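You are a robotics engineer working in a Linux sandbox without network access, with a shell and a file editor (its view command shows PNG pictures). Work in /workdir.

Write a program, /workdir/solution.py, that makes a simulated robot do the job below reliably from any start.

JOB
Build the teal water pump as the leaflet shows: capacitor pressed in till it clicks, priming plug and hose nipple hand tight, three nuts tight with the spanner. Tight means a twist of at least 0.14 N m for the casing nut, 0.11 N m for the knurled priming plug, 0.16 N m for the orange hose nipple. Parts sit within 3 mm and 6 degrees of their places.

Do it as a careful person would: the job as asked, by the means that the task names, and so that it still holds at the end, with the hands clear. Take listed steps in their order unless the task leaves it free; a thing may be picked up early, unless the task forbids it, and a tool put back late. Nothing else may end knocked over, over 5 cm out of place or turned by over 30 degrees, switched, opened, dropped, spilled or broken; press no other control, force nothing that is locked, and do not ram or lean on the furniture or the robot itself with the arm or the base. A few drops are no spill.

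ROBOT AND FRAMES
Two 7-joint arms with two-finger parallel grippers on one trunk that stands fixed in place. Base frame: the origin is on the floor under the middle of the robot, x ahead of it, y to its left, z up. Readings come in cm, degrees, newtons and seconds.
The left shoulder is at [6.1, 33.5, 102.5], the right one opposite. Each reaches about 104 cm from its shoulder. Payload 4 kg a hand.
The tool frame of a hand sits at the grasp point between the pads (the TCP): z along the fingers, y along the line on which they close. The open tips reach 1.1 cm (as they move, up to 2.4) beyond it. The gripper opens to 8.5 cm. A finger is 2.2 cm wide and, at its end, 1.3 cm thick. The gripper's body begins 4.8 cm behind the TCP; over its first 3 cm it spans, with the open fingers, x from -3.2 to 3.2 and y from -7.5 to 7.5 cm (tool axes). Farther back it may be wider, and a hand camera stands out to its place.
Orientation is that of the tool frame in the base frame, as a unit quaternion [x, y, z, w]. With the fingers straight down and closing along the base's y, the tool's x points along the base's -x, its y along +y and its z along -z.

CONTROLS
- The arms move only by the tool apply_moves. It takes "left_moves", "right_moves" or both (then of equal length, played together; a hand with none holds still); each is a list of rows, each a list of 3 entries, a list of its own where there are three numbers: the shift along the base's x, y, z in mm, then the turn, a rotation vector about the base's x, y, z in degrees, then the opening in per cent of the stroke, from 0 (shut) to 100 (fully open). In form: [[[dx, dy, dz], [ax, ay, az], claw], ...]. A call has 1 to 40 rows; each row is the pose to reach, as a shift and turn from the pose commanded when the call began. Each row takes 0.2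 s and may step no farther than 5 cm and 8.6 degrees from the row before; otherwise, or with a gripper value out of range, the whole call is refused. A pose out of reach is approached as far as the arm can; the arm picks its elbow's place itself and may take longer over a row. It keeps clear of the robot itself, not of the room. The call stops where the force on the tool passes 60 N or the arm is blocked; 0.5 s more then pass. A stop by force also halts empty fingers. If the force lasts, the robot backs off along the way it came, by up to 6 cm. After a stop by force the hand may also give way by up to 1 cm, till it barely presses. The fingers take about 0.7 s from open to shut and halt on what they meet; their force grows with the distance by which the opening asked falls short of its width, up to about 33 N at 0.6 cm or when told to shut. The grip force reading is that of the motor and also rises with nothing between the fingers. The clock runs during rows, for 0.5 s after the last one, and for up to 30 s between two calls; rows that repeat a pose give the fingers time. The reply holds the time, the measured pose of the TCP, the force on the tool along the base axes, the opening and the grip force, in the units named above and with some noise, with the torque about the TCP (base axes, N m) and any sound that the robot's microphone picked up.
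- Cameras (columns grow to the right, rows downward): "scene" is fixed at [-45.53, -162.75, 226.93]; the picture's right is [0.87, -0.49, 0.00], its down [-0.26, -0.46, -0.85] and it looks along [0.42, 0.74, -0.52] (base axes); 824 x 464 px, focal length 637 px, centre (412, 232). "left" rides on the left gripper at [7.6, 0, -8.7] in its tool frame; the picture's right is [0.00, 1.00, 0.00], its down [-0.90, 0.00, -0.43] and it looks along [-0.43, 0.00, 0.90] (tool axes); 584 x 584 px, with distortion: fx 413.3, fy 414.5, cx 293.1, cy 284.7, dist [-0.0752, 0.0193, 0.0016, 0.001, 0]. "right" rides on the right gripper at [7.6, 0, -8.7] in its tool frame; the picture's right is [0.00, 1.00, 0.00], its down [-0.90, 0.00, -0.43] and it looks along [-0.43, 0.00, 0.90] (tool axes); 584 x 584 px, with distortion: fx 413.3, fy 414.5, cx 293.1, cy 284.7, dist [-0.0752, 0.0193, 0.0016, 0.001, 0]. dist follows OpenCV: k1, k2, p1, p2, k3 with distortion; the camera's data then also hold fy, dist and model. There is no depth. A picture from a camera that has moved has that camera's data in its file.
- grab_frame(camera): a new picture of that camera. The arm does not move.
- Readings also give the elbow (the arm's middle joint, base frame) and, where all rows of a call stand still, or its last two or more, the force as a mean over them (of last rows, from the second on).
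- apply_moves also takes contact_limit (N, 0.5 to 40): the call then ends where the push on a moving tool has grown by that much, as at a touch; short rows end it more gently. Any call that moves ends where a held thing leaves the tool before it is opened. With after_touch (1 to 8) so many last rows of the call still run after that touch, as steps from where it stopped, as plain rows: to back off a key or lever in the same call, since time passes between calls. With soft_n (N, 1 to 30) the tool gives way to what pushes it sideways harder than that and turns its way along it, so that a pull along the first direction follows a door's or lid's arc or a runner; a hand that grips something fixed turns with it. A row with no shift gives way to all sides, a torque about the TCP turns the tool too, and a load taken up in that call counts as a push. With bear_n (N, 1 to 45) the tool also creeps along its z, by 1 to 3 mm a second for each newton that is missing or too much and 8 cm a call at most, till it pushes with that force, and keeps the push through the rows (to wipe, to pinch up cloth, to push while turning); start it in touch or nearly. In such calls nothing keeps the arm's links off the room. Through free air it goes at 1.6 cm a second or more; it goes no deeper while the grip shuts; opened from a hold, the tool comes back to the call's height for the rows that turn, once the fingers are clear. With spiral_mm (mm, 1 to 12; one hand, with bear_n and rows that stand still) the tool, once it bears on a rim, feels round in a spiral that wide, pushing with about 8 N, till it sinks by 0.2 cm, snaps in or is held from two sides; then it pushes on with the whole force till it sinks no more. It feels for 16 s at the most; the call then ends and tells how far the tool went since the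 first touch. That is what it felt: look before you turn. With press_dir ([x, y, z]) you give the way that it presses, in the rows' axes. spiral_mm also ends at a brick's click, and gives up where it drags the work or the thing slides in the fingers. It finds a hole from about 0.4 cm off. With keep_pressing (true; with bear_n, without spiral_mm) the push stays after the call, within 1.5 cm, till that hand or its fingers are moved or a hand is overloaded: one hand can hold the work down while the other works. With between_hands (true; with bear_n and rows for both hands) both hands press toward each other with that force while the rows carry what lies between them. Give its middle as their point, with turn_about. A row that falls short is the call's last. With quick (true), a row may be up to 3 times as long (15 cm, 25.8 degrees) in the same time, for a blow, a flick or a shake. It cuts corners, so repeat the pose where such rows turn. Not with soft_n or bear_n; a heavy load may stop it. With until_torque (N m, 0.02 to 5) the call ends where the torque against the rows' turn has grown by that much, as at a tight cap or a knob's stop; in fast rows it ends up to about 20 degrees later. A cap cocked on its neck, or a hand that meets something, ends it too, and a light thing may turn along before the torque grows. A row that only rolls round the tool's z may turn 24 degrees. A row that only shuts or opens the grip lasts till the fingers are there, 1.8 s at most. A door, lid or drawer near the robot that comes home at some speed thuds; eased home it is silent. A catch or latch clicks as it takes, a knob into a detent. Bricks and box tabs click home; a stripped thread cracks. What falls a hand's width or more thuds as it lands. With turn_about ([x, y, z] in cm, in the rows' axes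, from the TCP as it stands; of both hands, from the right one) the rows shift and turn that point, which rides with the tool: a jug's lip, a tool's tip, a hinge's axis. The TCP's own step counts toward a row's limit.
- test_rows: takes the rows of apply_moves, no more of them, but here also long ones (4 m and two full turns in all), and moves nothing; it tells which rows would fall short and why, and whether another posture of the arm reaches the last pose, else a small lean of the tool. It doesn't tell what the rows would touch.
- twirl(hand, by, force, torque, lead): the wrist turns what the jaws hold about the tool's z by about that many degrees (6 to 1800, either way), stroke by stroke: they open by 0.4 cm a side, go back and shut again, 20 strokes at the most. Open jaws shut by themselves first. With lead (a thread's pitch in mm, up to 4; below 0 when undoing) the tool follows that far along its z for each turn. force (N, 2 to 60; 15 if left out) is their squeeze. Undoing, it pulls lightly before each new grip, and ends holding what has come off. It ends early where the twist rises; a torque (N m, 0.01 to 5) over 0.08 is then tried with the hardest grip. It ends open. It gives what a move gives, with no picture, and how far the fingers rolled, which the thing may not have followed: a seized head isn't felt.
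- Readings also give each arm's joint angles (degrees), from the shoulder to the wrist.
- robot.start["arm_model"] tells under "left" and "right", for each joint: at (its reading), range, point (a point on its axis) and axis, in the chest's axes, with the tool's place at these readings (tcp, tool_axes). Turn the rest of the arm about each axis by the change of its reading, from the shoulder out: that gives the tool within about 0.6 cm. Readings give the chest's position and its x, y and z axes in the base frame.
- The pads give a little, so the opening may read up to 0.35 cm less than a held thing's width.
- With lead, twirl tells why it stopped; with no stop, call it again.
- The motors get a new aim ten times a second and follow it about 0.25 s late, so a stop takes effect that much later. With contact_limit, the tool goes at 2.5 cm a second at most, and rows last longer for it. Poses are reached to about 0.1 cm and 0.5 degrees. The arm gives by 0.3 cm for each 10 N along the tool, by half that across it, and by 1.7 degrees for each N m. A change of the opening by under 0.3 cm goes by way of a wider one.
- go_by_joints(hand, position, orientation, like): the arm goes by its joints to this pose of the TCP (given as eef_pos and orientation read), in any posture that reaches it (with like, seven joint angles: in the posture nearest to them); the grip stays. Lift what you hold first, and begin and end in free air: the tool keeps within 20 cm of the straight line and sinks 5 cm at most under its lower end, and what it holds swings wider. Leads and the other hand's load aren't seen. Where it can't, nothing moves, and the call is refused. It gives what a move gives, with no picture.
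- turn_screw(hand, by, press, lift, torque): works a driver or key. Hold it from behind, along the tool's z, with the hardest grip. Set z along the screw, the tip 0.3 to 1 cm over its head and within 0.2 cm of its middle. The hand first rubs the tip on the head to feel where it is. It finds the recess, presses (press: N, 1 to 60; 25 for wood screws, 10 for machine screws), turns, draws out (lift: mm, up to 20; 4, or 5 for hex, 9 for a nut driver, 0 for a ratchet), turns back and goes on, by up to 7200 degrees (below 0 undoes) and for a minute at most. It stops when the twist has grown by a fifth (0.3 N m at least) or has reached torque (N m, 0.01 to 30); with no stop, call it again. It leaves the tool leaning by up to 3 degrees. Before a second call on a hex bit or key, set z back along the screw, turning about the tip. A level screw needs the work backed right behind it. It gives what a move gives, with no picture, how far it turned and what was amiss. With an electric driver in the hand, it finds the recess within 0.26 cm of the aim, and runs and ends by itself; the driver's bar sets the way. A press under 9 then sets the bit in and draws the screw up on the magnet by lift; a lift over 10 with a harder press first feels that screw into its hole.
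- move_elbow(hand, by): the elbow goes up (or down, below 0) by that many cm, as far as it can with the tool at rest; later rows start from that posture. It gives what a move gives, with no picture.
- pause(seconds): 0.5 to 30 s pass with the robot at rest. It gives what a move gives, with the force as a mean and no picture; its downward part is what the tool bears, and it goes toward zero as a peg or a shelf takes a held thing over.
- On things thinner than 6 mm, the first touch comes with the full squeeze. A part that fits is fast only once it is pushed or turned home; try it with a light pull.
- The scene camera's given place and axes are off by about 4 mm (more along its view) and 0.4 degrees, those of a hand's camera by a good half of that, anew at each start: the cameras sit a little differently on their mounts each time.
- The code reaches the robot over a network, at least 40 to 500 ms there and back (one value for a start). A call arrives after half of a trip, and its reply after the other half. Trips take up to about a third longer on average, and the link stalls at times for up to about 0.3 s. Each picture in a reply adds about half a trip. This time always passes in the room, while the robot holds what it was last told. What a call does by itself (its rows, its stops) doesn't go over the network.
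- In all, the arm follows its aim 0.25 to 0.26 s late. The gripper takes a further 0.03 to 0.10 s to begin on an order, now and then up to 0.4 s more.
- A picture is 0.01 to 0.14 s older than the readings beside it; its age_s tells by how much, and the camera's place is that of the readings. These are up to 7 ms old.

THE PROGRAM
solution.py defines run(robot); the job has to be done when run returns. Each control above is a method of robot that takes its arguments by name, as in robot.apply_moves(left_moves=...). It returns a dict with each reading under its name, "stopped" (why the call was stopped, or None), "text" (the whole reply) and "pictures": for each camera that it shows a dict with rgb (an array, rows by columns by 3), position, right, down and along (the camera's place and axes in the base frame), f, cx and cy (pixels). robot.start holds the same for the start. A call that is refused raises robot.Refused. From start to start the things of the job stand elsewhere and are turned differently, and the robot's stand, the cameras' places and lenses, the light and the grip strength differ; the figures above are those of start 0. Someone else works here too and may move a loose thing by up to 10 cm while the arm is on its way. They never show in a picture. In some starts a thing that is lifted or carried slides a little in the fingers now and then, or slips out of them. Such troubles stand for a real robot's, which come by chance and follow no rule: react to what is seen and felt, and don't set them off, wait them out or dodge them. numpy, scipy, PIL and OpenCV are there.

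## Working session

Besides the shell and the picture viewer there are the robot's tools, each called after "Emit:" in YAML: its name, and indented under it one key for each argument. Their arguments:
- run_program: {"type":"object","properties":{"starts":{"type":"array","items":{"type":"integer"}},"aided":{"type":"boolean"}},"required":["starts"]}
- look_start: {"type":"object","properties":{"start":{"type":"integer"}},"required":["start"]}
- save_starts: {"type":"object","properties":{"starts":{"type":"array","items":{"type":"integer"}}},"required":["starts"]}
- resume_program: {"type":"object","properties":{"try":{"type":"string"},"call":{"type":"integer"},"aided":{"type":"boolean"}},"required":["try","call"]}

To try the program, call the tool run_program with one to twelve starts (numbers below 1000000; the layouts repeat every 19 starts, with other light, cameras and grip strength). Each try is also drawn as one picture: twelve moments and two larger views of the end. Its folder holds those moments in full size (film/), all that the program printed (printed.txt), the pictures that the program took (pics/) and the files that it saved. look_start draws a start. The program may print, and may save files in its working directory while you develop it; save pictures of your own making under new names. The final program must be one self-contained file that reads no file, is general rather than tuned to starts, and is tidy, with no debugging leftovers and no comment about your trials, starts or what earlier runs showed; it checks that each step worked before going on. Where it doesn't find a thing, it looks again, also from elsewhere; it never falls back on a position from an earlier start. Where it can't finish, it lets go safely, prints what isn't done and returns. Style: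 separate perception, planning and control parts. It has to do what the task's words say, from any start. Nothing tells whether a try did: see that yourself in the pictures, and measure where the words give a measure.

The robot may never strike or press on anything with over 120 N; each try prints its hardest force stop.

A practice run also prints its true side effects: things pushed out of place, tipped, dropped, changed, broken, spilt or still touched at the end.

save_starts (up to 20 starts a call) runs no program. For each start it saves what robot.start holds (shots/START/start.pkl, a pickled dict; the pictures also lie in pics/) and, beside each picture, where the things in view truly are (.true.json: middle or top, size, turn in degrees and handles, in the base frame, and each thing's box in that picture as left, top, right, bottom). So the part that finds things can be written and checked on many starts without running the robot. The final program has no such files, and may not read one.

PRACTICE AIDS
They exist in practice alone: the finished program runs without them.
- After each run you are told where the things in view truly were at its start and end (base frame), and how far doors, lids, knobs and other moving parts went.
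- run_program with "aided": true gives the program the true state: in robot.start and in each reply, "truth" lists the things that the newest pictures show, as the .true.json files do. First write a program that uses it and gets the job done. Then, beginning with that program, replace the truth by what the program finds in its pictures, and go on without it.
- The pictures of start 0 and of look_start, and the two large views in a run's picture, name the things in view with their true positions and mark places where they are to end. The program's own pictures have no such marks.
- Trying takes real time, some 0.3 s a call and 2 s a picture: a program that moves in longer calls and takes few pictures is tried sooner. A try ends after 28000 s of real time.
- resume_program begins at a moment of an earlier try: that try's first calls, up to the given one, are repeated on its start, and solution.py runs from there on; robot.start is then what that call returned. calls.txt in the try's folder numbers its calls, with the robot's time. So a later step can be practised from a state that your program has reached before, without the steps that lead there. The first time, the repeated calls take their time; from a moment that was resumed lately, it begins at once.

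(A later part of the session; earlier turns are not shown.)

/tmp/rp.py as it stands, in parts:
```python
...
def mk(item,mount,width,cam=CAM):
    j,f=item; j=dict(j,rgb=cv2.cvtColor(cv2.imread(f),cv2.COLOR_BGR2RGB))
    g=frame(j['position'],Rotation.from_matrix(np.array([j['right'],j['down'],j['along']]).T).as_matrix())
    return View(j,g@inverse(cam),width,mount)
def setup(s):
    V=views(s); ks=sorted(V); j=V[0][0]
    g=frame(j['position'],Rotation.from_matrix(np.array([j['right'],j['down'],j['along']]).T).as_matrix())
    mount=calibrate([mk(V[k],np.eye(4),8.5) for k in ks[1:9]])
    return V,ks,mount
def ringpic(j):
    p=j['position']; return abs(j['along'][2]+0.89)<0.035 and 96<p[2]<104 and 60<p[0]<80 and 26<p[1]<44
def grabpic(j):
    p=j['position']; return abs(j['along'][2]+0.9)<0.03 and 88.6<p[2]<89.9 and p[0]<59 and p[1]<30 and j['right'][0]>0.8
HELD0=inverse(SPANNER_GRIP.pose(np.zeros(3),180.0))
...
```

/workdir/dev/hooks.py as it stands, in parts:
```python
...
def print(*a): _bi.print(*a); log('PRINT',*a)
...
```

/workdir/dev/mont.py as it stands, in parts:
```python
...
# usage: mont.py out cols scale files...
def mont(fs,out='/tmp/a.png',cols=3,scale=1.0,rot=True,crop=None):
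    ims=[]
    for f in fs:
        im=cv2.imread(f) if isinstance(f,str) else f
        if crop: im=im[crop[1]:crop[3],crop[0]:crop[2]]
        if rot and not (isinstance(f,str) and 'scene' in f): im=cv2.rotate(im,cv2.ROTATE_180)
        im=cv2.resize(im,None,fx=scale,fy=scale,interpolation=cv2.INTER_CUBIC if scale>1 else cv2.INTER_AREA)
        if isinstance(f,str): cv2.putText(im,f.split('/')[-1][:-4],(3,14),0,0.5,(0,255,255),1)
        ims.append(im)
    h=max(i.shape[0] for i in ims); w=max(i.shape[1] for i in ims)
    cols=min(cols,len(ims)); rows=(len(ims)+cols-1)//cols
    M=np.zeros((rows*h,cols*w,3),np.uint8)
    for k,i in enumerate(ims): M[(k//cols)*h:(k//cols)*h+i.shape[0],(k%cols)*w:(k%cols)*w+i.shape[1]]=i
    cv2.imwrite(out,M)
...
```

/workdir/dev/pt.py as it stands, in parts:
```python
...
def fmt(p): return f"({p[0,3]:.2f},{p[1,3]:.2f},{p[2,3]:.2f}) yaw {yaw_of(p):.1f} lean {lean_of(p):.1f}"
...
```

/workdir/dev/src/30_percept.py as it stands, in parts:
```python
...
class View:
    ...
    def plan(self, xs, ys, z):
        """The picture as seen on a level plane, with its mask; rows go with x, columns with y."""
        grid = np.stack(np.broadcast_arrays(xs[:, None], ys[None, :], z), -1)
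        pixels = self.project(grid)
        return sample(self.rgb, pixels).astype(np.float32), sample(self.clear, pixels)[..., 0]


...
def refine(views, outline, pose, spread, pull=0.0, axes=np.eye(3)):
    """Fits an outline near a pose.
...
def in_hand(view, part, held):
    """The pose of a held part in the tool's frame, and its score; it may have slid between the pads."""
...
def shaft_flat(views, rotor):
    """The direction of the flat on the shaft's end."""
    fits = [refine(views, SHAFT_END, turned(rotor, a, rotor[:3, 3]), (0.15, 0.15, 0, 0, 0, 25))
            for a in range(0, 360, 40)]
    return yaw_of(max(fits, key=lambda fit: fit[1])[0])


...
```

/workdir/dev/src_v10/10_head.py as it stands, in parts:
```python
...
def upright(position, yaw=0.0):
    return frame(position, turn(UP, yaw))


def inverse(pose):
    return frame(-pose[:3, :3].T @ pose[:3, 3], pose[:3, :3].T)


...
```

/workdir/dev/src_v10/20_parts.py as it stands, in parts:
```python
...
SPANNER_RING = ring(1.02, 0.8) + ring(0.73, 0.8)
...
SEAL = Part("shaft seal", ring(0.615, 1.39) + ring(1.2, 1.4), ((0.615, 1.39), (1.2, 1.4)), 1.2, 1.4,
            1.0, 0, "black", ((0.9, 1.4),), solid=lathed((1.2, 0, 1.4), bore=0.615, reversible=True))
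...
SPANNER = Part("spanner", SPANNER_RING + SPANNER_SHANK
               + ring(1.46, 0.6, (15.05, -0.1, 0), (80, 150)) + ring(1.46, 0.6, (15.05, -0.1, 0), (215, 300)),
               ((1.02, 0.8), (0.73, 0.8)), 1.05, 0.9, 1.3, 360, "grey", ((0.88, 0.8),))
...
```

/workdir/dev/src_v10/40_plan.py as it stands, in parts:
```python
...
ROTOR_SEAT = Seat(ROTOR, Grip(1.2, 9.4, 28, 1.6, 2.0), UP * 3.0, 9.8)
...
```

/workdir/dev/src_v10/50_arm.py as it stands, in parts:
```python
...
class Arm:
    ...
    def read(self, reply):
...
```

```bash
cd /workdir; cat > /tmp/r3.py <<'E'
exec(open('/tmp/rp.py').read())
ims=[]
for s,pics,z in ((118,(326,329,337,361,379,394,421),0),(115,(271,274,281,325,338,353,367),0)):
    V,ks,mount=setup(s); vs={k:mk(V[k],mount,8.5) for k in pics}
    c={118:[73.5,30.4],115:[73.7,30.05]}[s]
    pose,sc=refine([vs[pics[0]],vs[pics[1]]],SEAL.outline,upright([*c,74+13.4],0),(0.3,0.3,0.3,0,0,0))
    print(s,'flat',shaft_flat([vs[pics[0]],vs[pics[1]]],upright([*pose[:2,3],74]+ROTOR_SEAT.foot,0)),fmt(pose),sc)
    for k in pics:
        v=vs[k]; p=np.array([*pose[:2,3],74+15.8])
        if k in (337,281): p=np.r_[v.eye[:2],76.5]
        if k in (394,353,421,367): p=np.r_[v.eye[:2],74+15.8]
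        xs=np.arange(-4,4,0.035); im,_=v.plan(p[0]+xs,p[1]+xs,p[2]+ (0.6 if k in pics[:2] else 0))
        im=cv2.cvtColor(np.clip(im,0,255).astype(np.uint8),cv2.COLOR_RGB2BGR); cv2.putText(im,f"{s} {k}",(3,14),0,0.5,(0,255,255),1); ims.append(im)
cv2.imwrite('/tmp/a.png',np.vstack([np.hstack(ims[:7]),np.hstack(ims[7:])]))
E
python3 /tmp/r3.py; python3 - <<'E'
for s,a,b in ((118,335,372),(115,280,330)):
    L=open(f'/workdir/runs/036_start{s}/calls.txt').read().split('\n')
    print(s,' | '.join(L[a:b]))
E
```

```text
118 flat 20.981878065618286 (73.60,30.47,87.21) yaw 0.0 lean 0.0 0.4410544970669289
115 flat 9.730229636190483 (73.67,30.06,87.31) yaw 0.0 lean 0.0 0.45796136095716333
118 336 669.3 s grab_frame | 337 671.8 s go_by_joints | 338 673.8 s go_by_joints | 339 677.8 s apply_moves | 340 679.3 s apply_moves | 341 680.5 s pause | 342 680.6 s grab_frame | 343 684.7 s apply_moves | 344 686.2 s apply_moves | 345 689.5 s apply_moves | 346 691.3 s apply_moves | 347 693.0 s apply_moves | 348 697.5 s go_by_joints | 349 698.8 s pause | 350 699.0 s grab_frame | 351 704.5 s go_by_joints | 352 708.5 s apply_moves | 353 709.6 s apply_moves | 354 710.8 s pause | 355 711.0 s grab_frame | 356 715.0 s apply_moves | 357 716.5 s apply_moves | 358 720.8 s apply_moves | 359 722.5 s apply_moves | 360 724.4 s apply_moves | 361 730.0 s go_by_joints | 362 731.2 s pause | 363 731.4 s grab_frame | 364 738.2 s go_by_joints | 365 742.1 s apply_moves | 366 743.2 s apply_moves | 367 744.4 s pause | 368 744.6 s grab_frame | 369 748.8 s apply_moves | 370 750.8 s apply_moves | 371 752.5 s apply_moves | 372 754.4 s apply_moves
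115 281 524.9 s go_by_joints | 282 526.0 s pause | 283 526.0 s grab_frame | 284 528.5 s apply_moves | 285 529.5 s pause | 286 529.6 s grab_frame | 287 531.5 s apply_moves | 288 532.8 s apply_moves | 289 534.6 s apply_moves | 290 538.2 s apply_moves | 291 539.4 s apply_moves | 292 540.1 s apply_moves | 293 541.5 s apply_moves | 294 543.7 s apply_moves | 295 548.0 s go_by_joints | 296 549.2 s apply_moves | 297 550.2 s pause | 298 550.3 s grab_frame | 299 552.9 s go_by_joints | 300 554.8 s go_by_joints | 301 558.6 s apply_moves | 302 559.8 s apply_moves | 303 560.9 s pause | 304 560.9 s grab_frame | 305 564.7 s apply_moves | 306 566.1 s apply_moves | 307 569.5 s apply_moves | 308 571.1 s apply_moves | 309 572.8 s apply_moves | 310 577.1 s go_by_joints | 311 578.2 s pause | 312 578.3 s grab_frame | 313 583.5 s go_by_joints | 314 587.3 s apply_moves | 315 588.3 s apply_moves | 316 589.4 s pause | 317 589.5 s grab_frame | 318 593.1 s apply_moves | 319 594.5 s apply_moves | 320 598.8 s apply_moves | 321 600.4 s apply_moves | 322 602.0 s apply_moves | 323 607.4 s go_by_joints | 324 608.5 s pause | 325 608.6 s grab_frame | 326 611.1 s apply_moves | 327 614.6 s go_by_joints | 328 618.6 s apply_moves | 329 619.7 s pause | 330 619.8 s grab_frame
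```

View /tmp/a.png

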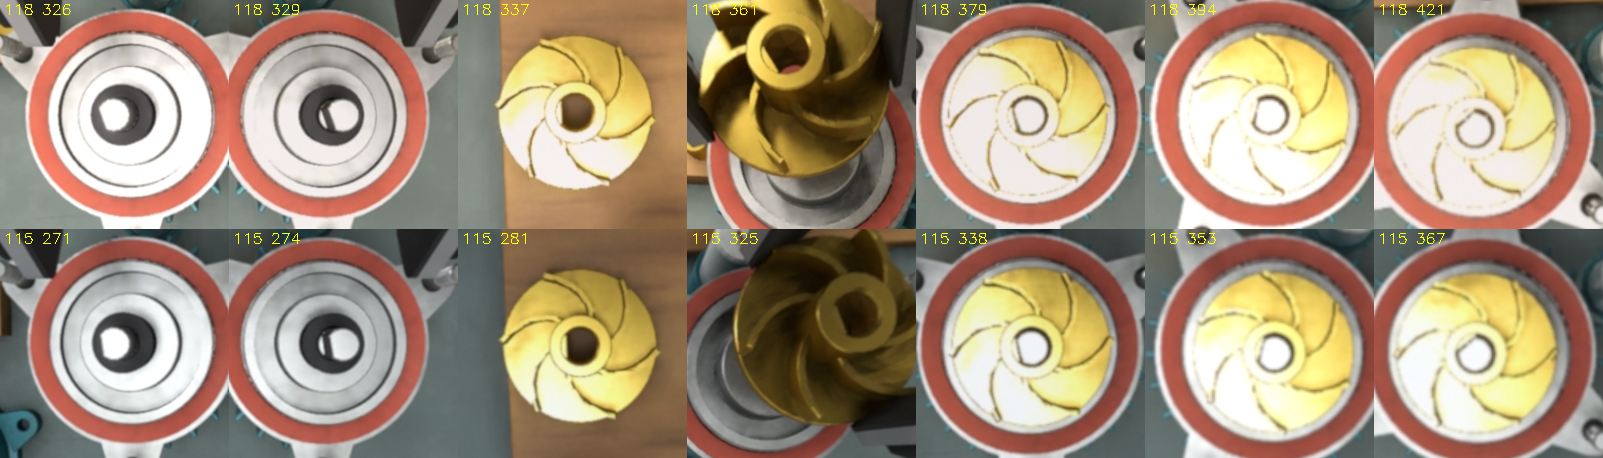

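```bash
cd /workdir; cat > /tmp/r4.py <<'E'
exec(open('/tmp/rp.py').read())
for s in map(int,sys.argv[1:]):
    V,ks,mount=setup(s); held=None; R=[]
    for k in ks:
        j=V[k][0]
        if k>600 and grabpic(j): held=HELD0
        elif held is None or not ringpic(j) : continue
        v=mk(V[k],mount,1.3)
        h,sc=in_hand(v,SPANNER,held)
        if grabpic(j) and sc<0.35: continue
        R.append((k,sc,h[2,3]-held[2,3],h[2,3],h[2,0],h[2,3]-2.15+7.6*h[2,0]))
        if sc>0.2: held=h
        held=inverse(v.tool)@refine([v],SPANNER_RING,v.tool@held,(0.15,0.15,0.1,0,0,0),0.01)[0]
    R=np.array(R)
    print(s,len(R),'score min %.2f'%R[:,1].min(),'low',int((R[:,1]<0.3).sum()),'dz %.2f..%.2f'%(R[:,2].min(),R[:,2].max()),'z %.2f..%.2f'%(R[:,3].min(),R[:,3].max()),'pitch %.3f..%.3f'%(R[:,4].min(),R[:,4].max()),'at pads %.2f..%.2f'%(R[:,5].min(),R[:,5].max()),'big',[(int(r[0]),round(r[2],2),round(r[1],2)) for r in R if abs(r[2])>0.45],flush=True)
E
(timeout 200 python3 /tmp/r4.py 119 112 115 116 117 118 > /tmp/r4a.txt 2>&1 & timeout 200 python3 /tmp/r4.py 114 113 120 121 122 123 > /tmp/r4b.txt 2>&1; wait); cat /tmp/r4a.txt /tmp/r4b.txt; cat dev/build.sh; grep -n "limit" dev/hooks.py
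```

```text
119 78 score min 0.32 low 0 dz -0.56..0.08 z 0.97..2.15 pitch -0.005..0.233 at pads -0.17..0.61 big [(923, np.float64(-0.56), np.float64(0.32))]
112 52 score min 0.31 low 0 dz -0.57..1.78 z 0.62..2.40 pitch -0.014..0.254 at pads -0.41..1.35 big [(884, np.float64(-0.57), np.float64(0.31)), (1138, np.float64(1.78), np.float64(0.48))]
115 29 score min 0.46 low 0 dz -0.20..0.15 z 1.68..2.07 pitch 0.002..0.033 at pads -0.24..0.07 big []
116 13 score min 0.51 low 0 dz -0.11..0.02 z 1.98..2.14 pitch -0.004..0.016 at pads -0.11..0.03 big []
117 21 score min 0.47 low 0 dz -0.09..0.06 z 2.12..2.26 pitch -0.028..0.002 at pads -0.18..0.02 big []
118 47 score min 0.41 low 0 dz -0.56..0.34 z 1.29..2.28 pitch -0.023..0.100 at pads -0.30..0.24 big [(1045, np.float64(-0.56), np.float64(0.42)), (1160, np.float64(-0.54), np.float64(0.42))]
114 119 score min 0.38 low 0 dz -0.72..0.14 z 1.39..2.15 pitch -0.012..0.097 at pads -0.23..0.06 big [(717, np.float64(-0.72), np.float64(0.45)), (1243, np.float64(-0.5), np.float64(0.38))]
113 93 score min 0.34 low 0 dz -0.65..0.05 z 0.92..2.20 pitch -0.004..0.204 at pads -0.15..0.57 big [(961, np.float64(-0.65), np.float64(0.34))]
120 22 score min 0.45 low 0 dz -0.23..0.14 z 1.76..2.07 pitch 0.007..0.043 at pads -0.13..0.02 big []
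121 21 score min 0.52 low 0 dz -0.11..0.09 z 2.05..2.26 pitch -0.018..0.021 at pads -0.18..0.19 big []
122 24 score min 0.54 low 0 dz -0.07..0.05 z 2.09..2.23 pitch -0.014..0.020 at pads -0.13..0.15 big []
123 30 score min 0.58 low 0 dz -0.05..0.07 z 2.09..2.21 pitch -0.047..0.011 at pads -0.34..0.06 big []
#!/bin/bash
# build.sh final | build.sh [extra.py]
cd /workdir
if [ "$1" = final ]; then cat dev/src/*.py > solution.py; else cat dev/src/*.py dev/hooks.py $1 > solution.py; fi
python3 -m py_compile solution.py
22:            if _time.time()-DEV['t0']>DEV.get('limit',1e9): raise _Stop()
168:def drills(robot,plan,seed,limit=2700,station=None):
173:        if _time.time()-DEV['t0']>limit: break
```

```bash
cd /workdir; dev/build.sh final && timeout 100 python3 dev/mock.py 1 2>&1 | tail -3; cp solution.py dev/final_v11.py; echo "DEV['limit']=3450" > dev/e037.py; dev/build.sh dev/e037.py; sed -n 1,30p dev/hooks.py; tail -32 dev/hooks.py | head -5; grep -n "_Stop" dev/hooks.py
```

```text
start 1 15: The pump is built.
   calls 741 rows 3813 elbow 38.3 wrist (np.float64(55.3), 'fitting the casing') stretch (72.3, 'turning the nuts finger tight') [24.0, 24.0, 24.0, 3.0, 3.0] cpu 28


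# ---------------------------------------------------------------- dev hooks
import pickle, time as _time, os as _os, traceback as _tb, sys as _sys, glob as _glob, builtins as _bi, io as _io
DEV = dict(n=0, k=0, t0=_time.time(), truth=None, T=[], job=None, stop=None)
def fmt(p): return f"({p[0,3]:.2f},{p[1,3]:.2f},{p[2,3]:.2f}) y{yaw_of(p):.1f} l{lean_of(p):.1f}"
def rel(t): return f"p{np.round(t[:3,3],2)} r{np.round(turn_between(np.eye(4),t),1)}"
_LOG=open('log.txt','w'); _SH=open('shots.pkl','wb')
def log(*a): _bi.print(*a,file=_LOG,flush=True)
def print(*a): _bi.print(*a); log('PRINT',*a)
say=print
def _tr(t): return f"{t['name'].split()[-1]} {t['centre']} y{t.get('yaw')} t{t.get('tilt')}".replace(', ',',')
class Spy:
    def __init__(s, robot): s.r = robot; s.start = robot.start; s.Refused = robot.Refused; s.seen={}
    def __getattr__(s, name):
        f = getattr(s.r, name)
        def g(**kw):
            try: r = f(**kw)
            except s.Refused as e:
                log('REFUSED',name,str(e)[:300]); raise
            DEV['n'] += 1
            if _time.time()-DEV['t0']>DEV.get('limit',1e9): raise _Stop()
            if name == 'grab_frame':
                p = dict(r['pictures'][kw['camera']]); l = DEV['last']; tr=r.get('truth'); tr=tr['things'] if isinstance(tr,dict) else tr
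                DEV['lasttruth']=tr; p.update(tcp=l['left_eef_pos'], quat=l['left_orientation'], width=l['left_width'], tag=str(DEV['n']), truth=tr, mount=DEV['job'].arm.mount)
                p['png']=cv2.imencode('.jpg',p.pop('rgb'),[1,96])[1]
                pickle.dump(p,_SH); _SH.flush(); DEV['k']+=1
                new=[_tr(t) for t in tr or [] if _tr(t) not in s.seen]; s.seen.update({x:1 for x in new})
                log(f"#{DEV['n']} picture {DEV['k']-1}", 'T '+'; '.join(new) if new else '')
            elif 'left_eef_pos' in r:
    global level_lifts
    keep=level_lifts; pose=thing.pose
    def fake(part,p):
        for yaw in STUD_ANGLES: yield Lift(p@Grip(4.15,2.08,-4).pose(np.zeros(3),yaw),4.15,86,0)
    level_lifts=fake; thing.ground=Ground(job.maps[LEVEL_VIEWS],job.maps[LEVEL_VIEWS],job.bodies(thing),job.bench)
22:            if _time.time()-DEV['t0']>DEV.get('limit',1e9): raise _Stop()
107:class _Stop(BaseException): pass
120:            if DEV['stop'] is not None and i>=DEV['stop']: raise _Stop()
129:    except _Stop: pass
```

Emit:
run_program:
  starts: [112,113,119]
  aided: false

```text
start 112: the program ran to its end; ended at 2211 s after 925 calls; force stops 0; side effects: pm nut on the floor; picture: runs/037_start112/film.png
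truly, at the start (base frame, cm): teal pump housing middle [73.9, 30.8, 81.4], turned -89.0 degrees; pump rotor middle [85.6, 45.0, 82.3], turned -96.0 degrees; pump bearing middle [57.8, 46.6, 75.5], turned -94.0 degrees; end shield middle [73.9, 46.5, 75.3], turned -95.0 degrees; red gasket middle [58.4, 55.8, 76.1], turned -94.0 degrees; shaft seal middle [57.4, 40.6, 75.7], turned -94.0 degrees; brass impeller middle [56.9, 33.6, 75.7], turned -94.0 degrees; teal pump casing middle [81.8, 7.3, 77.1], turned -73.0 degrees; pump capacitor middle [69.2, 5.8, 78.7], turned -83.0 degrees; casing nut middle [61.5, 17.2, 75.5], turned -90.0 degrees; casing nut middle [61.5, 12.7, 75.5], turned -90.0 degrees; casing nut middle [61.5, 8.2, 75.5], turned -90.0 degrees; knurled priming plug middle [67.6, 19.4, 76.1], turned -83.0 degrees; orange hose nipple middle [68.3, 13.0, 77.2], turned -83.0 degrees; pump parts board middle [57.7, 45.8, 75.0], turned -94.0 degrees; spanner middle [54.7, 19.3, 75.8], turned -75.0 degrees
truly, at the end (base frame, cm): teal pump housing middle [69.7, 36.9, 81.4], turned -153.0 degrees; casing nut middle [61.5, 8.2, 75.5], turned -90.0 degrees; orange hose nipple middle [67.0, 13.2, 77.2], turned -88.0 degrees; spanner middle [54.7, 19.3, 75.8], turned -75.0 degrees; spanner rest middle [54.7, 19.3, 74.8], turned -75.0 degrees; pump parts board middle [57.7, 45.8, 75.0], turned -94.0 degrees; nut holder middle [61.5, 12.7, 74.7], turned -90.0 degrees; fittings holder middle [66.9, 12.3, 74.9], turned -89.0 degrees; black test lead middle [62.4, -29.2, 74.2]; red test lead middle [62.4, -21.2, 74.2]
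running down nut 1: it slipped out of the fingers
running down nut 1: it lies out of the arm's reach
running down nut 1: it lies out of the arm's reach
Stopped (the nut is not to be had). Not done: running down nut 1; running down nut 2; running down nut 3; turning the nuts finger tight; tightening nut 1; tightening nut 2; tightening nut 3; going over the nuts again; putting the spanner back; screwing in the priming plug; screwing in the hose nipple
rss 419 real 2914 calls 925 t 2210.6 cpu 304

start 113: the program ran to its end; ended at 1715 s after 776 calls; force stops 0; side effects: pm spanner is still touched; picture: runs/037_start113/film.png
truly, at the start (base frame, cm): teal pump housing middle [73.0, 31.3, 81.4], turned -91.0 degrees; pump rotor middle [85.8, 45.1, 82.3], turned -95.0 degrees; pump bearing middle [55.5, 45.3, 75.5], turned -90.0 degrees; end shield middle [70.6, 45.6, 75.3], turned -93.0 degrees; red gasket middle [55.5, 54.5, 76.1], turned -90.0 degrees; shaft seal middle [55.5, 39.3, 75.7], turned -90.0 degrees; brass impeller middle [55.4, 32.3, 75.7], turned -90.0 degrees; teal pump casing middle [81.5, 8.8, 77.1], turned -80.0 degrees; pump capacitor middle [68.2, 2.2, 78.7], turned -86.0 degrees; casing nut middle [61.9, 20.2, 75.5], turned -92.0 degrees; casing nut middle [61.7, 15.7, 75.5], turned -92.0 degrees; casing nut middle [61.5, 11.2, 75.5], turned -92.0 degrees; knurled priming plug middle [67.3, 15.8, 76.1], turned -86.0 degrees; orange hose nipple middle [67.8, 9.5, 77.2], turned -86.0 degrees; pump parts board middle [55.5, 44.5, 75.0], turned -90.0 degrees; left rim clip middle [56.8, -63.0, 74.8], turned to 110.0 degrees (shut 0.0, open 110.0)
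truly, at the end (base frame, cm): teal pump housing middle [69.6, 36.9, 81.4], turned -155.0 degrees; end shield middle [70.6, 34.7, 86.1], turned -155.0 degrees; teal pump casing middle [70.0, 34.3, 89.6], turned -155.0 degrees; casing nut middle [72.5, 30.5, 87.9], turned 127.0 degrees; knurled priming plug middle [67.3, 15.8, 76.1], turned -86.0 degrees; orange hose nipple middle [67.8, 9.5, 77.2], turned -86.0 degrees; spanner middle [73.5, 22.9, 88.5], turned -82.0 degrees; nut holder middle [61.7, 15.7, 74.7], turned -92.0 degrees; fittings holder middle [67.8, 8.7, 74.9], turned -86.0 degrees; spanner rest middle [55.1, 15.3, 74.8], turned -96.0 degrees; leaflet middle [101.6, 25.8, 87.2], turned -91.0 degrees; rotor rest middle [85.6, 45.2, 75.3], turned -95.0 degrees; red plug middle [75.5, -3.2, 74.6], turned -90.0 degrees; pump parts board middle [55.5, 44.5, 75.0], turned -90.0 degrees; red plug middle [75.5, -7.2, 74.6], turned -90.0 degrees; red test lead middle [62.4, -5.2, 74.2]
truly, parts that move: left rim clip turns from 0 (shut) to 110 (open) degrees: 110 at the start, 110 to 110 on the way, 110 at the end
rss 428 real 3463 calls 776 t 1708.3 cpu 94

start 119: the program ran to its end; ended at 1624 s after 673 calls; force stops 0; side effects: pm spanner is still touched; picture: runs/037_start119/film.png
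truly, at the start (base frame, cm): teal pump housing middle [75.6, 30.1, 81.4], turned -86.0 degrees; pump rotor middle [82.8, 52.4, 82.3], turned -98.0 degrees; pump bearing middle [58.5, 42.2, 75.5], turned -90.0 degrees; end shield middle [71.8, 44.7, 75.3], turned -90.0 degrees; red gasket middle [58.5, 51.4, 76.1], turned -90.0 degrees; shaft seal middle [58.5, 36.2, 75.7], turned -90.0 degrees; brass impeller middle [58.5, 29.2, 75.7], turned -90.0 degrees; teal pump casing middle [82.4, 14.0, 77.1], turned -81.0 degrees; pump capacitor middle [69.3, 4.0, 78.7], turned -83.0 degrees; casing nut middle [59.8, 14.7, 75.5], turned -85.0 degrees; casing nut middle [60.2, 10.2, 75.5], turned -85.0 degrees; casing nut middle [60.6, 5.7, 75.5], turned -85.0 degrees; knurled priming plug middle [67.7, 17.6, 76.1], turned -83.0 degrees; orange hose nipple middle [68.5, 11.2, 77.2], turned -83.0 degrees; pump parts board middle [58.5, 41.4, 75.0], turned -90.0 degrees; spanner middle [52.3, 15.2, 75.8], turned -99.0 degrees
truly, at the end (base frame, cm): teal pump housing middle [69.7, 37.1, 81.4], turned -154.0 degrees; end shield middle [70.8, 34.9, 86.1], turned -154.0 degrees; brass impeller middle [70.3, 35.8, 89.5], turned -153.0 degrees; teal pump casing middle [70.1, 34.6, 89.7], turned -154.0 degrees; casing nut middle [72.8, 30.8, 87.9], turned 137.0 degrees; knurled priming plug middle [67.7, 17.6, 76.1], turned -83.0 degrees; orange hose nipple middle [68.5, 11.2, 77.2], turned -83.0 degrees; spanner middle [67.3, 25.5, 88.1], turned -136.0 degrees; fittings holder middle [68.6, 10.4, 74.9], turned -83.0 degrees; nut holder middle [60.2, 10.2, 74.7], turned -85.0 degrees; spanner rest middle [52.3, 15.2, 74.8], turned -99.0 degrees; pump parts board middle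 [58.5, 41.4, 75.0], turned -90.0 degrees; red plug middle [75.5, -3.2, 74.6], turned -90.0 degrees; leaflet middle [101.4, 28.4, 87.2], turned -89.0 degrees; red test lead middle [62.4, -5.2, 74.2]; red plug middle [75.5, -7.2, 74.6], turned -90.0 degrees
rss 414 real 3456 calls 673 t 1622.0 cpu 89
```

```bash
cd /workdir; dev/build.sh final; cmp solution.py dev/final_v11.py && echo same_as_v11; diff solution.py runs/036_start119/solution.py; grep -cE "DEV|_Stop|pickle|truth|open\(" solution.py; for s in 113 119; do echo "== $s"; grep "in_hand spanner" runs/037_start$s/log.txt | cut -c1-150; done; echo "== 112"; grep -nE "PRINT|thud|search study nut|choose_lift|choose_drag|choose_spot" runs/037_start112/log.txt | cut -c1-190 | head -40
```

```text
same_as_v11
655,656c655
<     depth = 0.5 if part is SPANNER else 3.0         # what is pinched by the very tips can't slide far and stay held
<     slides = np.array(list(itertools.product(np.arange(-0.3, 0.31, 0.1), np.arange(-0.6, depth + 0.01, 0.1))))
---
>     slides = np.array(list(itertools.product(np.arange(-0.3, 0.31, 0.1), np.arange(-0.6, 3.01, 0.1))))
0
== 113
    check_hold in_hand spanner (55.87,22.90,78.40) y-96.1 l0.2 change p[0.   0.07 0.03] r[-0.1  0.2  1.2] s0.61
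    check_hold in_hand spanner (72.78,30.42,89.17) y-107.4 l0.2 change p[-0.03  0.01  0.02] r[-0.1 -0.  -0.9] s0.63
    check_hold in_hand spanner (72.64,30.43,89.19) y-145.5 l0.7 change p[-0.03 -0.    0.  ] r[0.  0.8 0.6] s0.56
== 119
    check_hold in_hand spanner (53.27,22.74,78.42) y-98.8 l0.4 change p[ 0.02 -0.08  0.09] r[0.  0.4 0.1] s0.46
    check_hold in_hand spanner (72.71,30.87,89.06) y-104.8 l0.5 change p[-0.04  0.01 -0.03] r[0.3 0.5 0.5] s0.51
== 112
418:#347 go_by   t704.7 -> [66.86,33.96,102.81] y-22.9 l16.0 F[0.7,-0.4,-0.9] T[0.03,0.08,0.0] w0.0 g31.5 e34 heard: thud,thud | stopped (left hand): the held thing left the tool; the comman
419:PRINT running down nut 1: it slipped out of the fingers
420:#348 go_by   t707.1 -> [67.55,37.19,98.76] y-31.4 l25.3 F[0.1,0.2,-0.3] T[-0.01,0.01,0.01] w0.0 g32.4 e36 heard: thud
451:    search study nut at [65.8 13.  74. ] -> (66.91,11.59,76.68) y180.0 l89.1 axis b90 mid [66.91 11.92 76.68] s0.09
465:    search study nut at [67.3 29.9 74. ] -> (66.36,31.88,74.54) y-18.0 l0.0 axis b0 mid [66.36 31.88 74.87] s0.25
480:    search study nut at [66.1 19.9 74. ] -> (65.27,19.49,75.13) y-88.8 l86.0 axis b-179 mid [64.94 19.48 75.15] s0.08
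495:    search study nut at [64.6 16.1 74. ] -> (64.04,18.28,75.22) y-89.4 l88.6 axis b1 mid [64.37 18.28 75.23] s0.12
510:    search study nut at [64.6  9.8 74. ] -> (64.18,8.22,75.22) y-88.2 l88.0 axis b2 mid [64.5   8.23 75.24] s0.15
524:    search study nut at [68.5 27.2 74. ] -> (68.76,28.54,78.30) y163.6 l82.5 axis b73 mid [68.85 28.85 78.35] s0.05
537:    search study nut at [61.  38.6 74. ] -> (62.07,39.06,74.70) y86.5 l90.0 axis b-3 mid [62.39 39.04 74.7 ] s0.12
565:    search study nut at [61.7 27.  91.9] -> (59.59,27.32,95.96) y-2.9 l82.4 axis b87 mid [59.61 27.65 96.01] s0.14
592:    search study nut at [69.2  2.  74. ] -> (68.26,1.88,73.68) y-179.7 l83.8 axis b90 mid [68.26  2.21 73.71] s0.22
606:    search study nut at [90.4 54.1 74. ] -> (91.11,54.85,74.51) y91.3 l70.4 axis b-1 mid [91.42 54.84 74.62] s0.33
617:PRINT running down nut 1: it lies out of the arm's reach
631:    search study nut at [91.4 54.8 74. ] -> (91.51,53.92,73.74) y-92.8 l72.8 axis b-2 mid [91.82 53.91 73.84] s0.34
658:    search study nut at [65.8 13.1 74. ] -> (64.62,12.90,77.79) y-85.9 l78.0 axis b4 mid [64.93 12.92 77.86] s0.08
673:    search study nut at [66.1 19.9 74. ] -> (65.26,19.45,75.09) y89.7 l86.2 axis b180 mid [64.94 19.45 75.11] s0.08
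687:    search study nut at [67.4 29.8 74. ] -> (65.64,30.85,77.94) y-46.3 l87.6 axis b44 mid [65.87 31.08 77.96] s0.14
698:PRINT running down nut 1: it lies out of the arm's reach
712:    search study nut at [91.8 53.9 74. ] -> (91.48,54.65,73.89) y89.7 l72.2 axis b-0 mid [91.79 54.65 73.99] s0.29
739:    search study nut at [65.8 13.  74. ] -> (64.64,12.99,77.86) y-92.3 l71.8 axis b-3 mid [64.95 12.98 77.96] s0.09
754:    search study nut at [66.1 19.9 74. ] -> (66.31,19.18,76.10) y0.0 l0.0 axis b0 mid [66.31 19.18 76.42] s0.07
769:    search study nut at [64.4 17.2 74. ] -> (64.07,17.46,75.13) y-87.7 l87.1 axis b2 mid [64.39 17.47 75.15] s0.14
783:    search study nut at [67.4 29.8 74. ] -> (66.85,31.22,80.07) y0.0 l0.0 axis b0 mid [66.85 31.22 80.4 ] s0.11
798:    search study nut at [64.6 15.1 74. ] -> (64.08,13.94,75.29) y-90.3 l88.4 axis b-0 mid [64.41 13.94 75.3 ] s0.11
812:    search study nut at [68.5 27.2 74. ] -> (66.24,28.87,79.90) y-23.9 l84.2 axis b66 mid [66.37 29.17 79.93] s0.06
826:    search study nut at [66.5 18.4 74. ] -> (66.28,19.05,76.31) y0.1 l0.0 axis b0 mid [66.28 19.05 76.64] s0.07
839:    search study nut at [77.9 46.  74. ] -> (77.52,47.16,77.42) y-90.9 l83.5 axis b-1 mid [77.84 47.16 77.45] s0.01
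867:    search study nut at [61.6 27.  91.7] -> (59.80,27.79,92.07) y-2.8 l82.5 axis b87 mid [59.81 28.11 92.11] s0.15
896:    search study nut at [65.3 10.9 74. ] -> (64.74,11.73,74.70) y-88.6 l90.0 axis b-179 mid [64.42 11.73 74.7 ] s0.10
909:    search study nut at [90.8 49.4 74. ] -> (91.19,48.06,74.19) y-90.0 l74.1 axis b0 mid [91.5  48.06 74.28] s0.23
922:    search study nut at [90.8 46.7 74. ] -> (91.04,48.14,74.59) y89.3 l75.4 axis b-1 mid [91.36 48.13 74.67] s0.25
935:    search study nut at [69.1  2.  74. ] -> (67.82,1.90,73.48) y179.8 l83.5 axis b90 mid [67.82  2.22 73.51] s0.23
948:    search study nut at [47.   1.1 74. ] -> (47.01,2.34,76.59) y-90.2 l68.9 axis b-0 mid [47.31  2.34 76.7 ] s0.21
949:PRINT Stopped (the nut is not to be had). Not done: running down nut 1; running down nut 2; running down nut 3; turning the nuts finger tight; tightening nut 1; tightening nut 2; tighten
953:PRINT rss 419 real 2914 calls 925 t 2210.6 cpu 304
```

```bash
cd /workdir; python3 - <<'E'
import glob,re,cv2,numpy as np
ims=[]
for s in (112,113,114,115,116,117,118,120,121,122,123):
    f=max(glob.glob(f'runs/036_start{s}/pics/*_left.png'),key=lambda f:int(re.match(r'\d+',f.split('/')[-1])[0]))
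    im=cv2.resize(cv2.imread(f)[40:500,62:522],(380,380),interpolation=cv2.INTER_AREA)
    cv2.putText(im,str(s),(4,20),0,0.7,(0,255,255),2); ims.append(im)
ims.append(ims[0]*0)
cv2.imwrite('/tmp/a.png',np.vstack([np.hstack(ims[i:i+4]) for i in (0,4,8)]))
E
grep -nE "^(PLUG|NIPPLE)_SEAT" -A1 solution.py
```

```text
983:PLUG_SEAT = Seat(PLUG, Grip(2.2, 1.05), PLUG_PORT + UP * 11.8, 17.55,
984-                 reach=17.3, slack=0.6, proud=0.6, twist=0.17)
985:NIPPLE_SEAT = Seat(NIPPLE, Grip(3.3, 1.2), NIPPLE_PORT + UP * 11.78, 18.75,
986-                   reach=18.45, slack=0.6, proud=0.7, twist=0.225)
```

View /tmp/a.png

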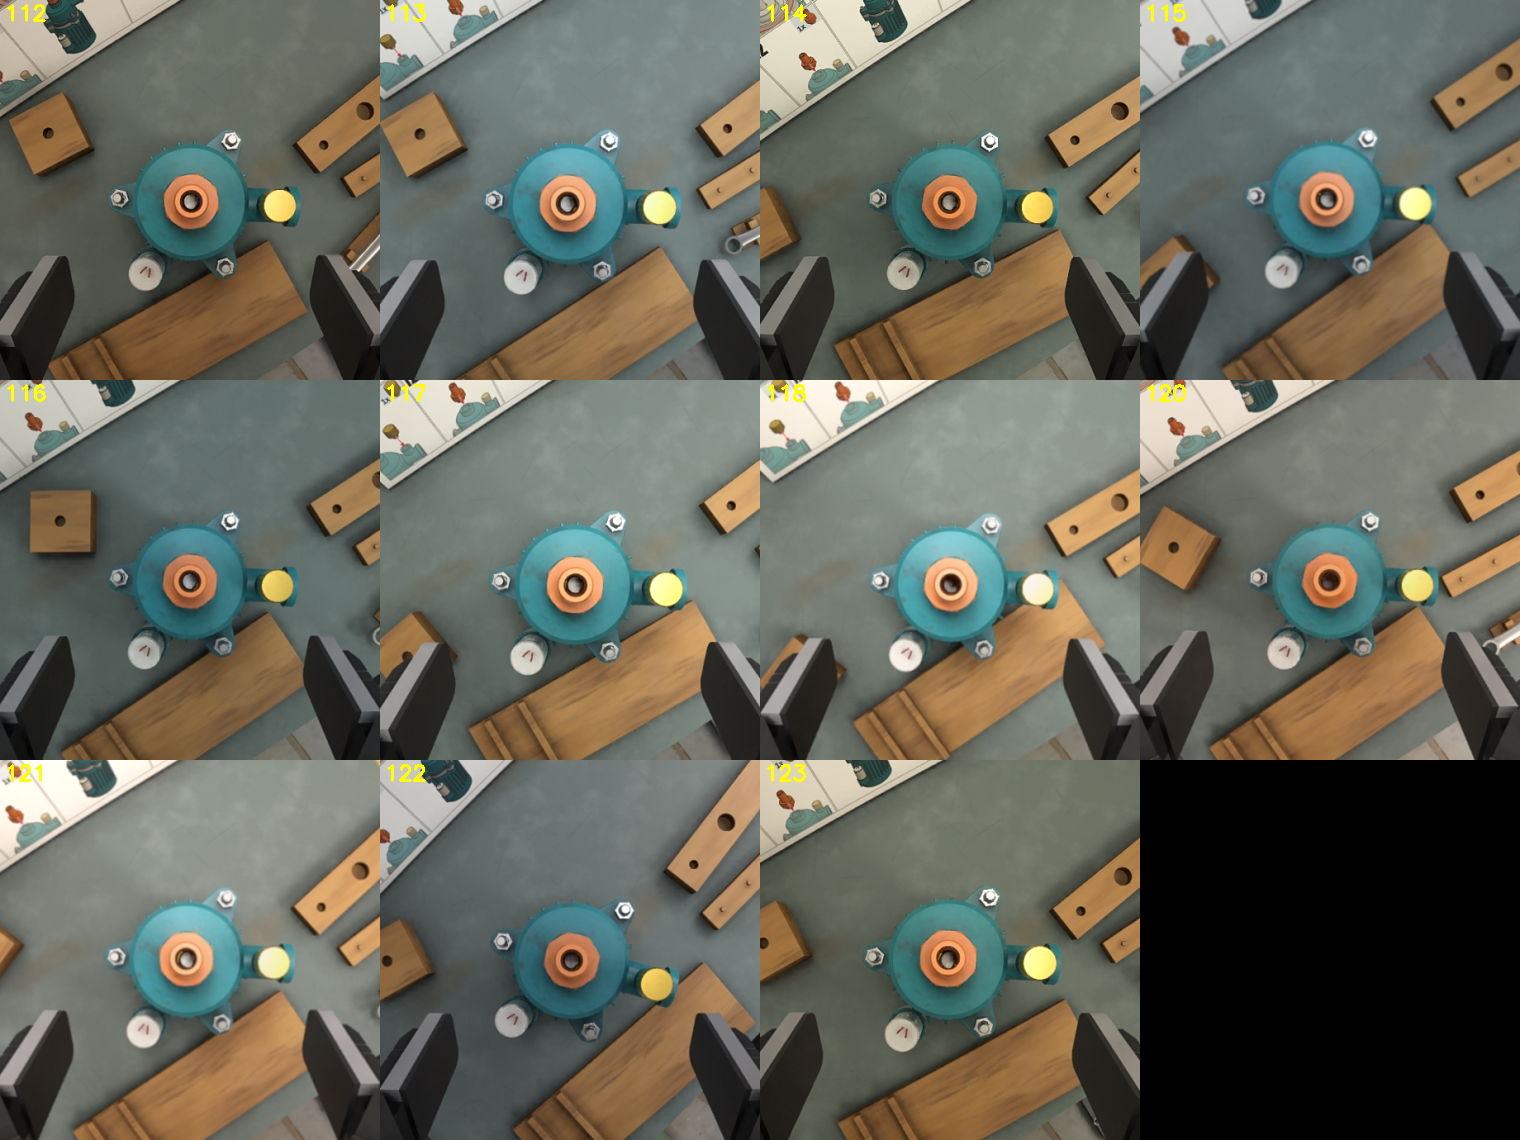

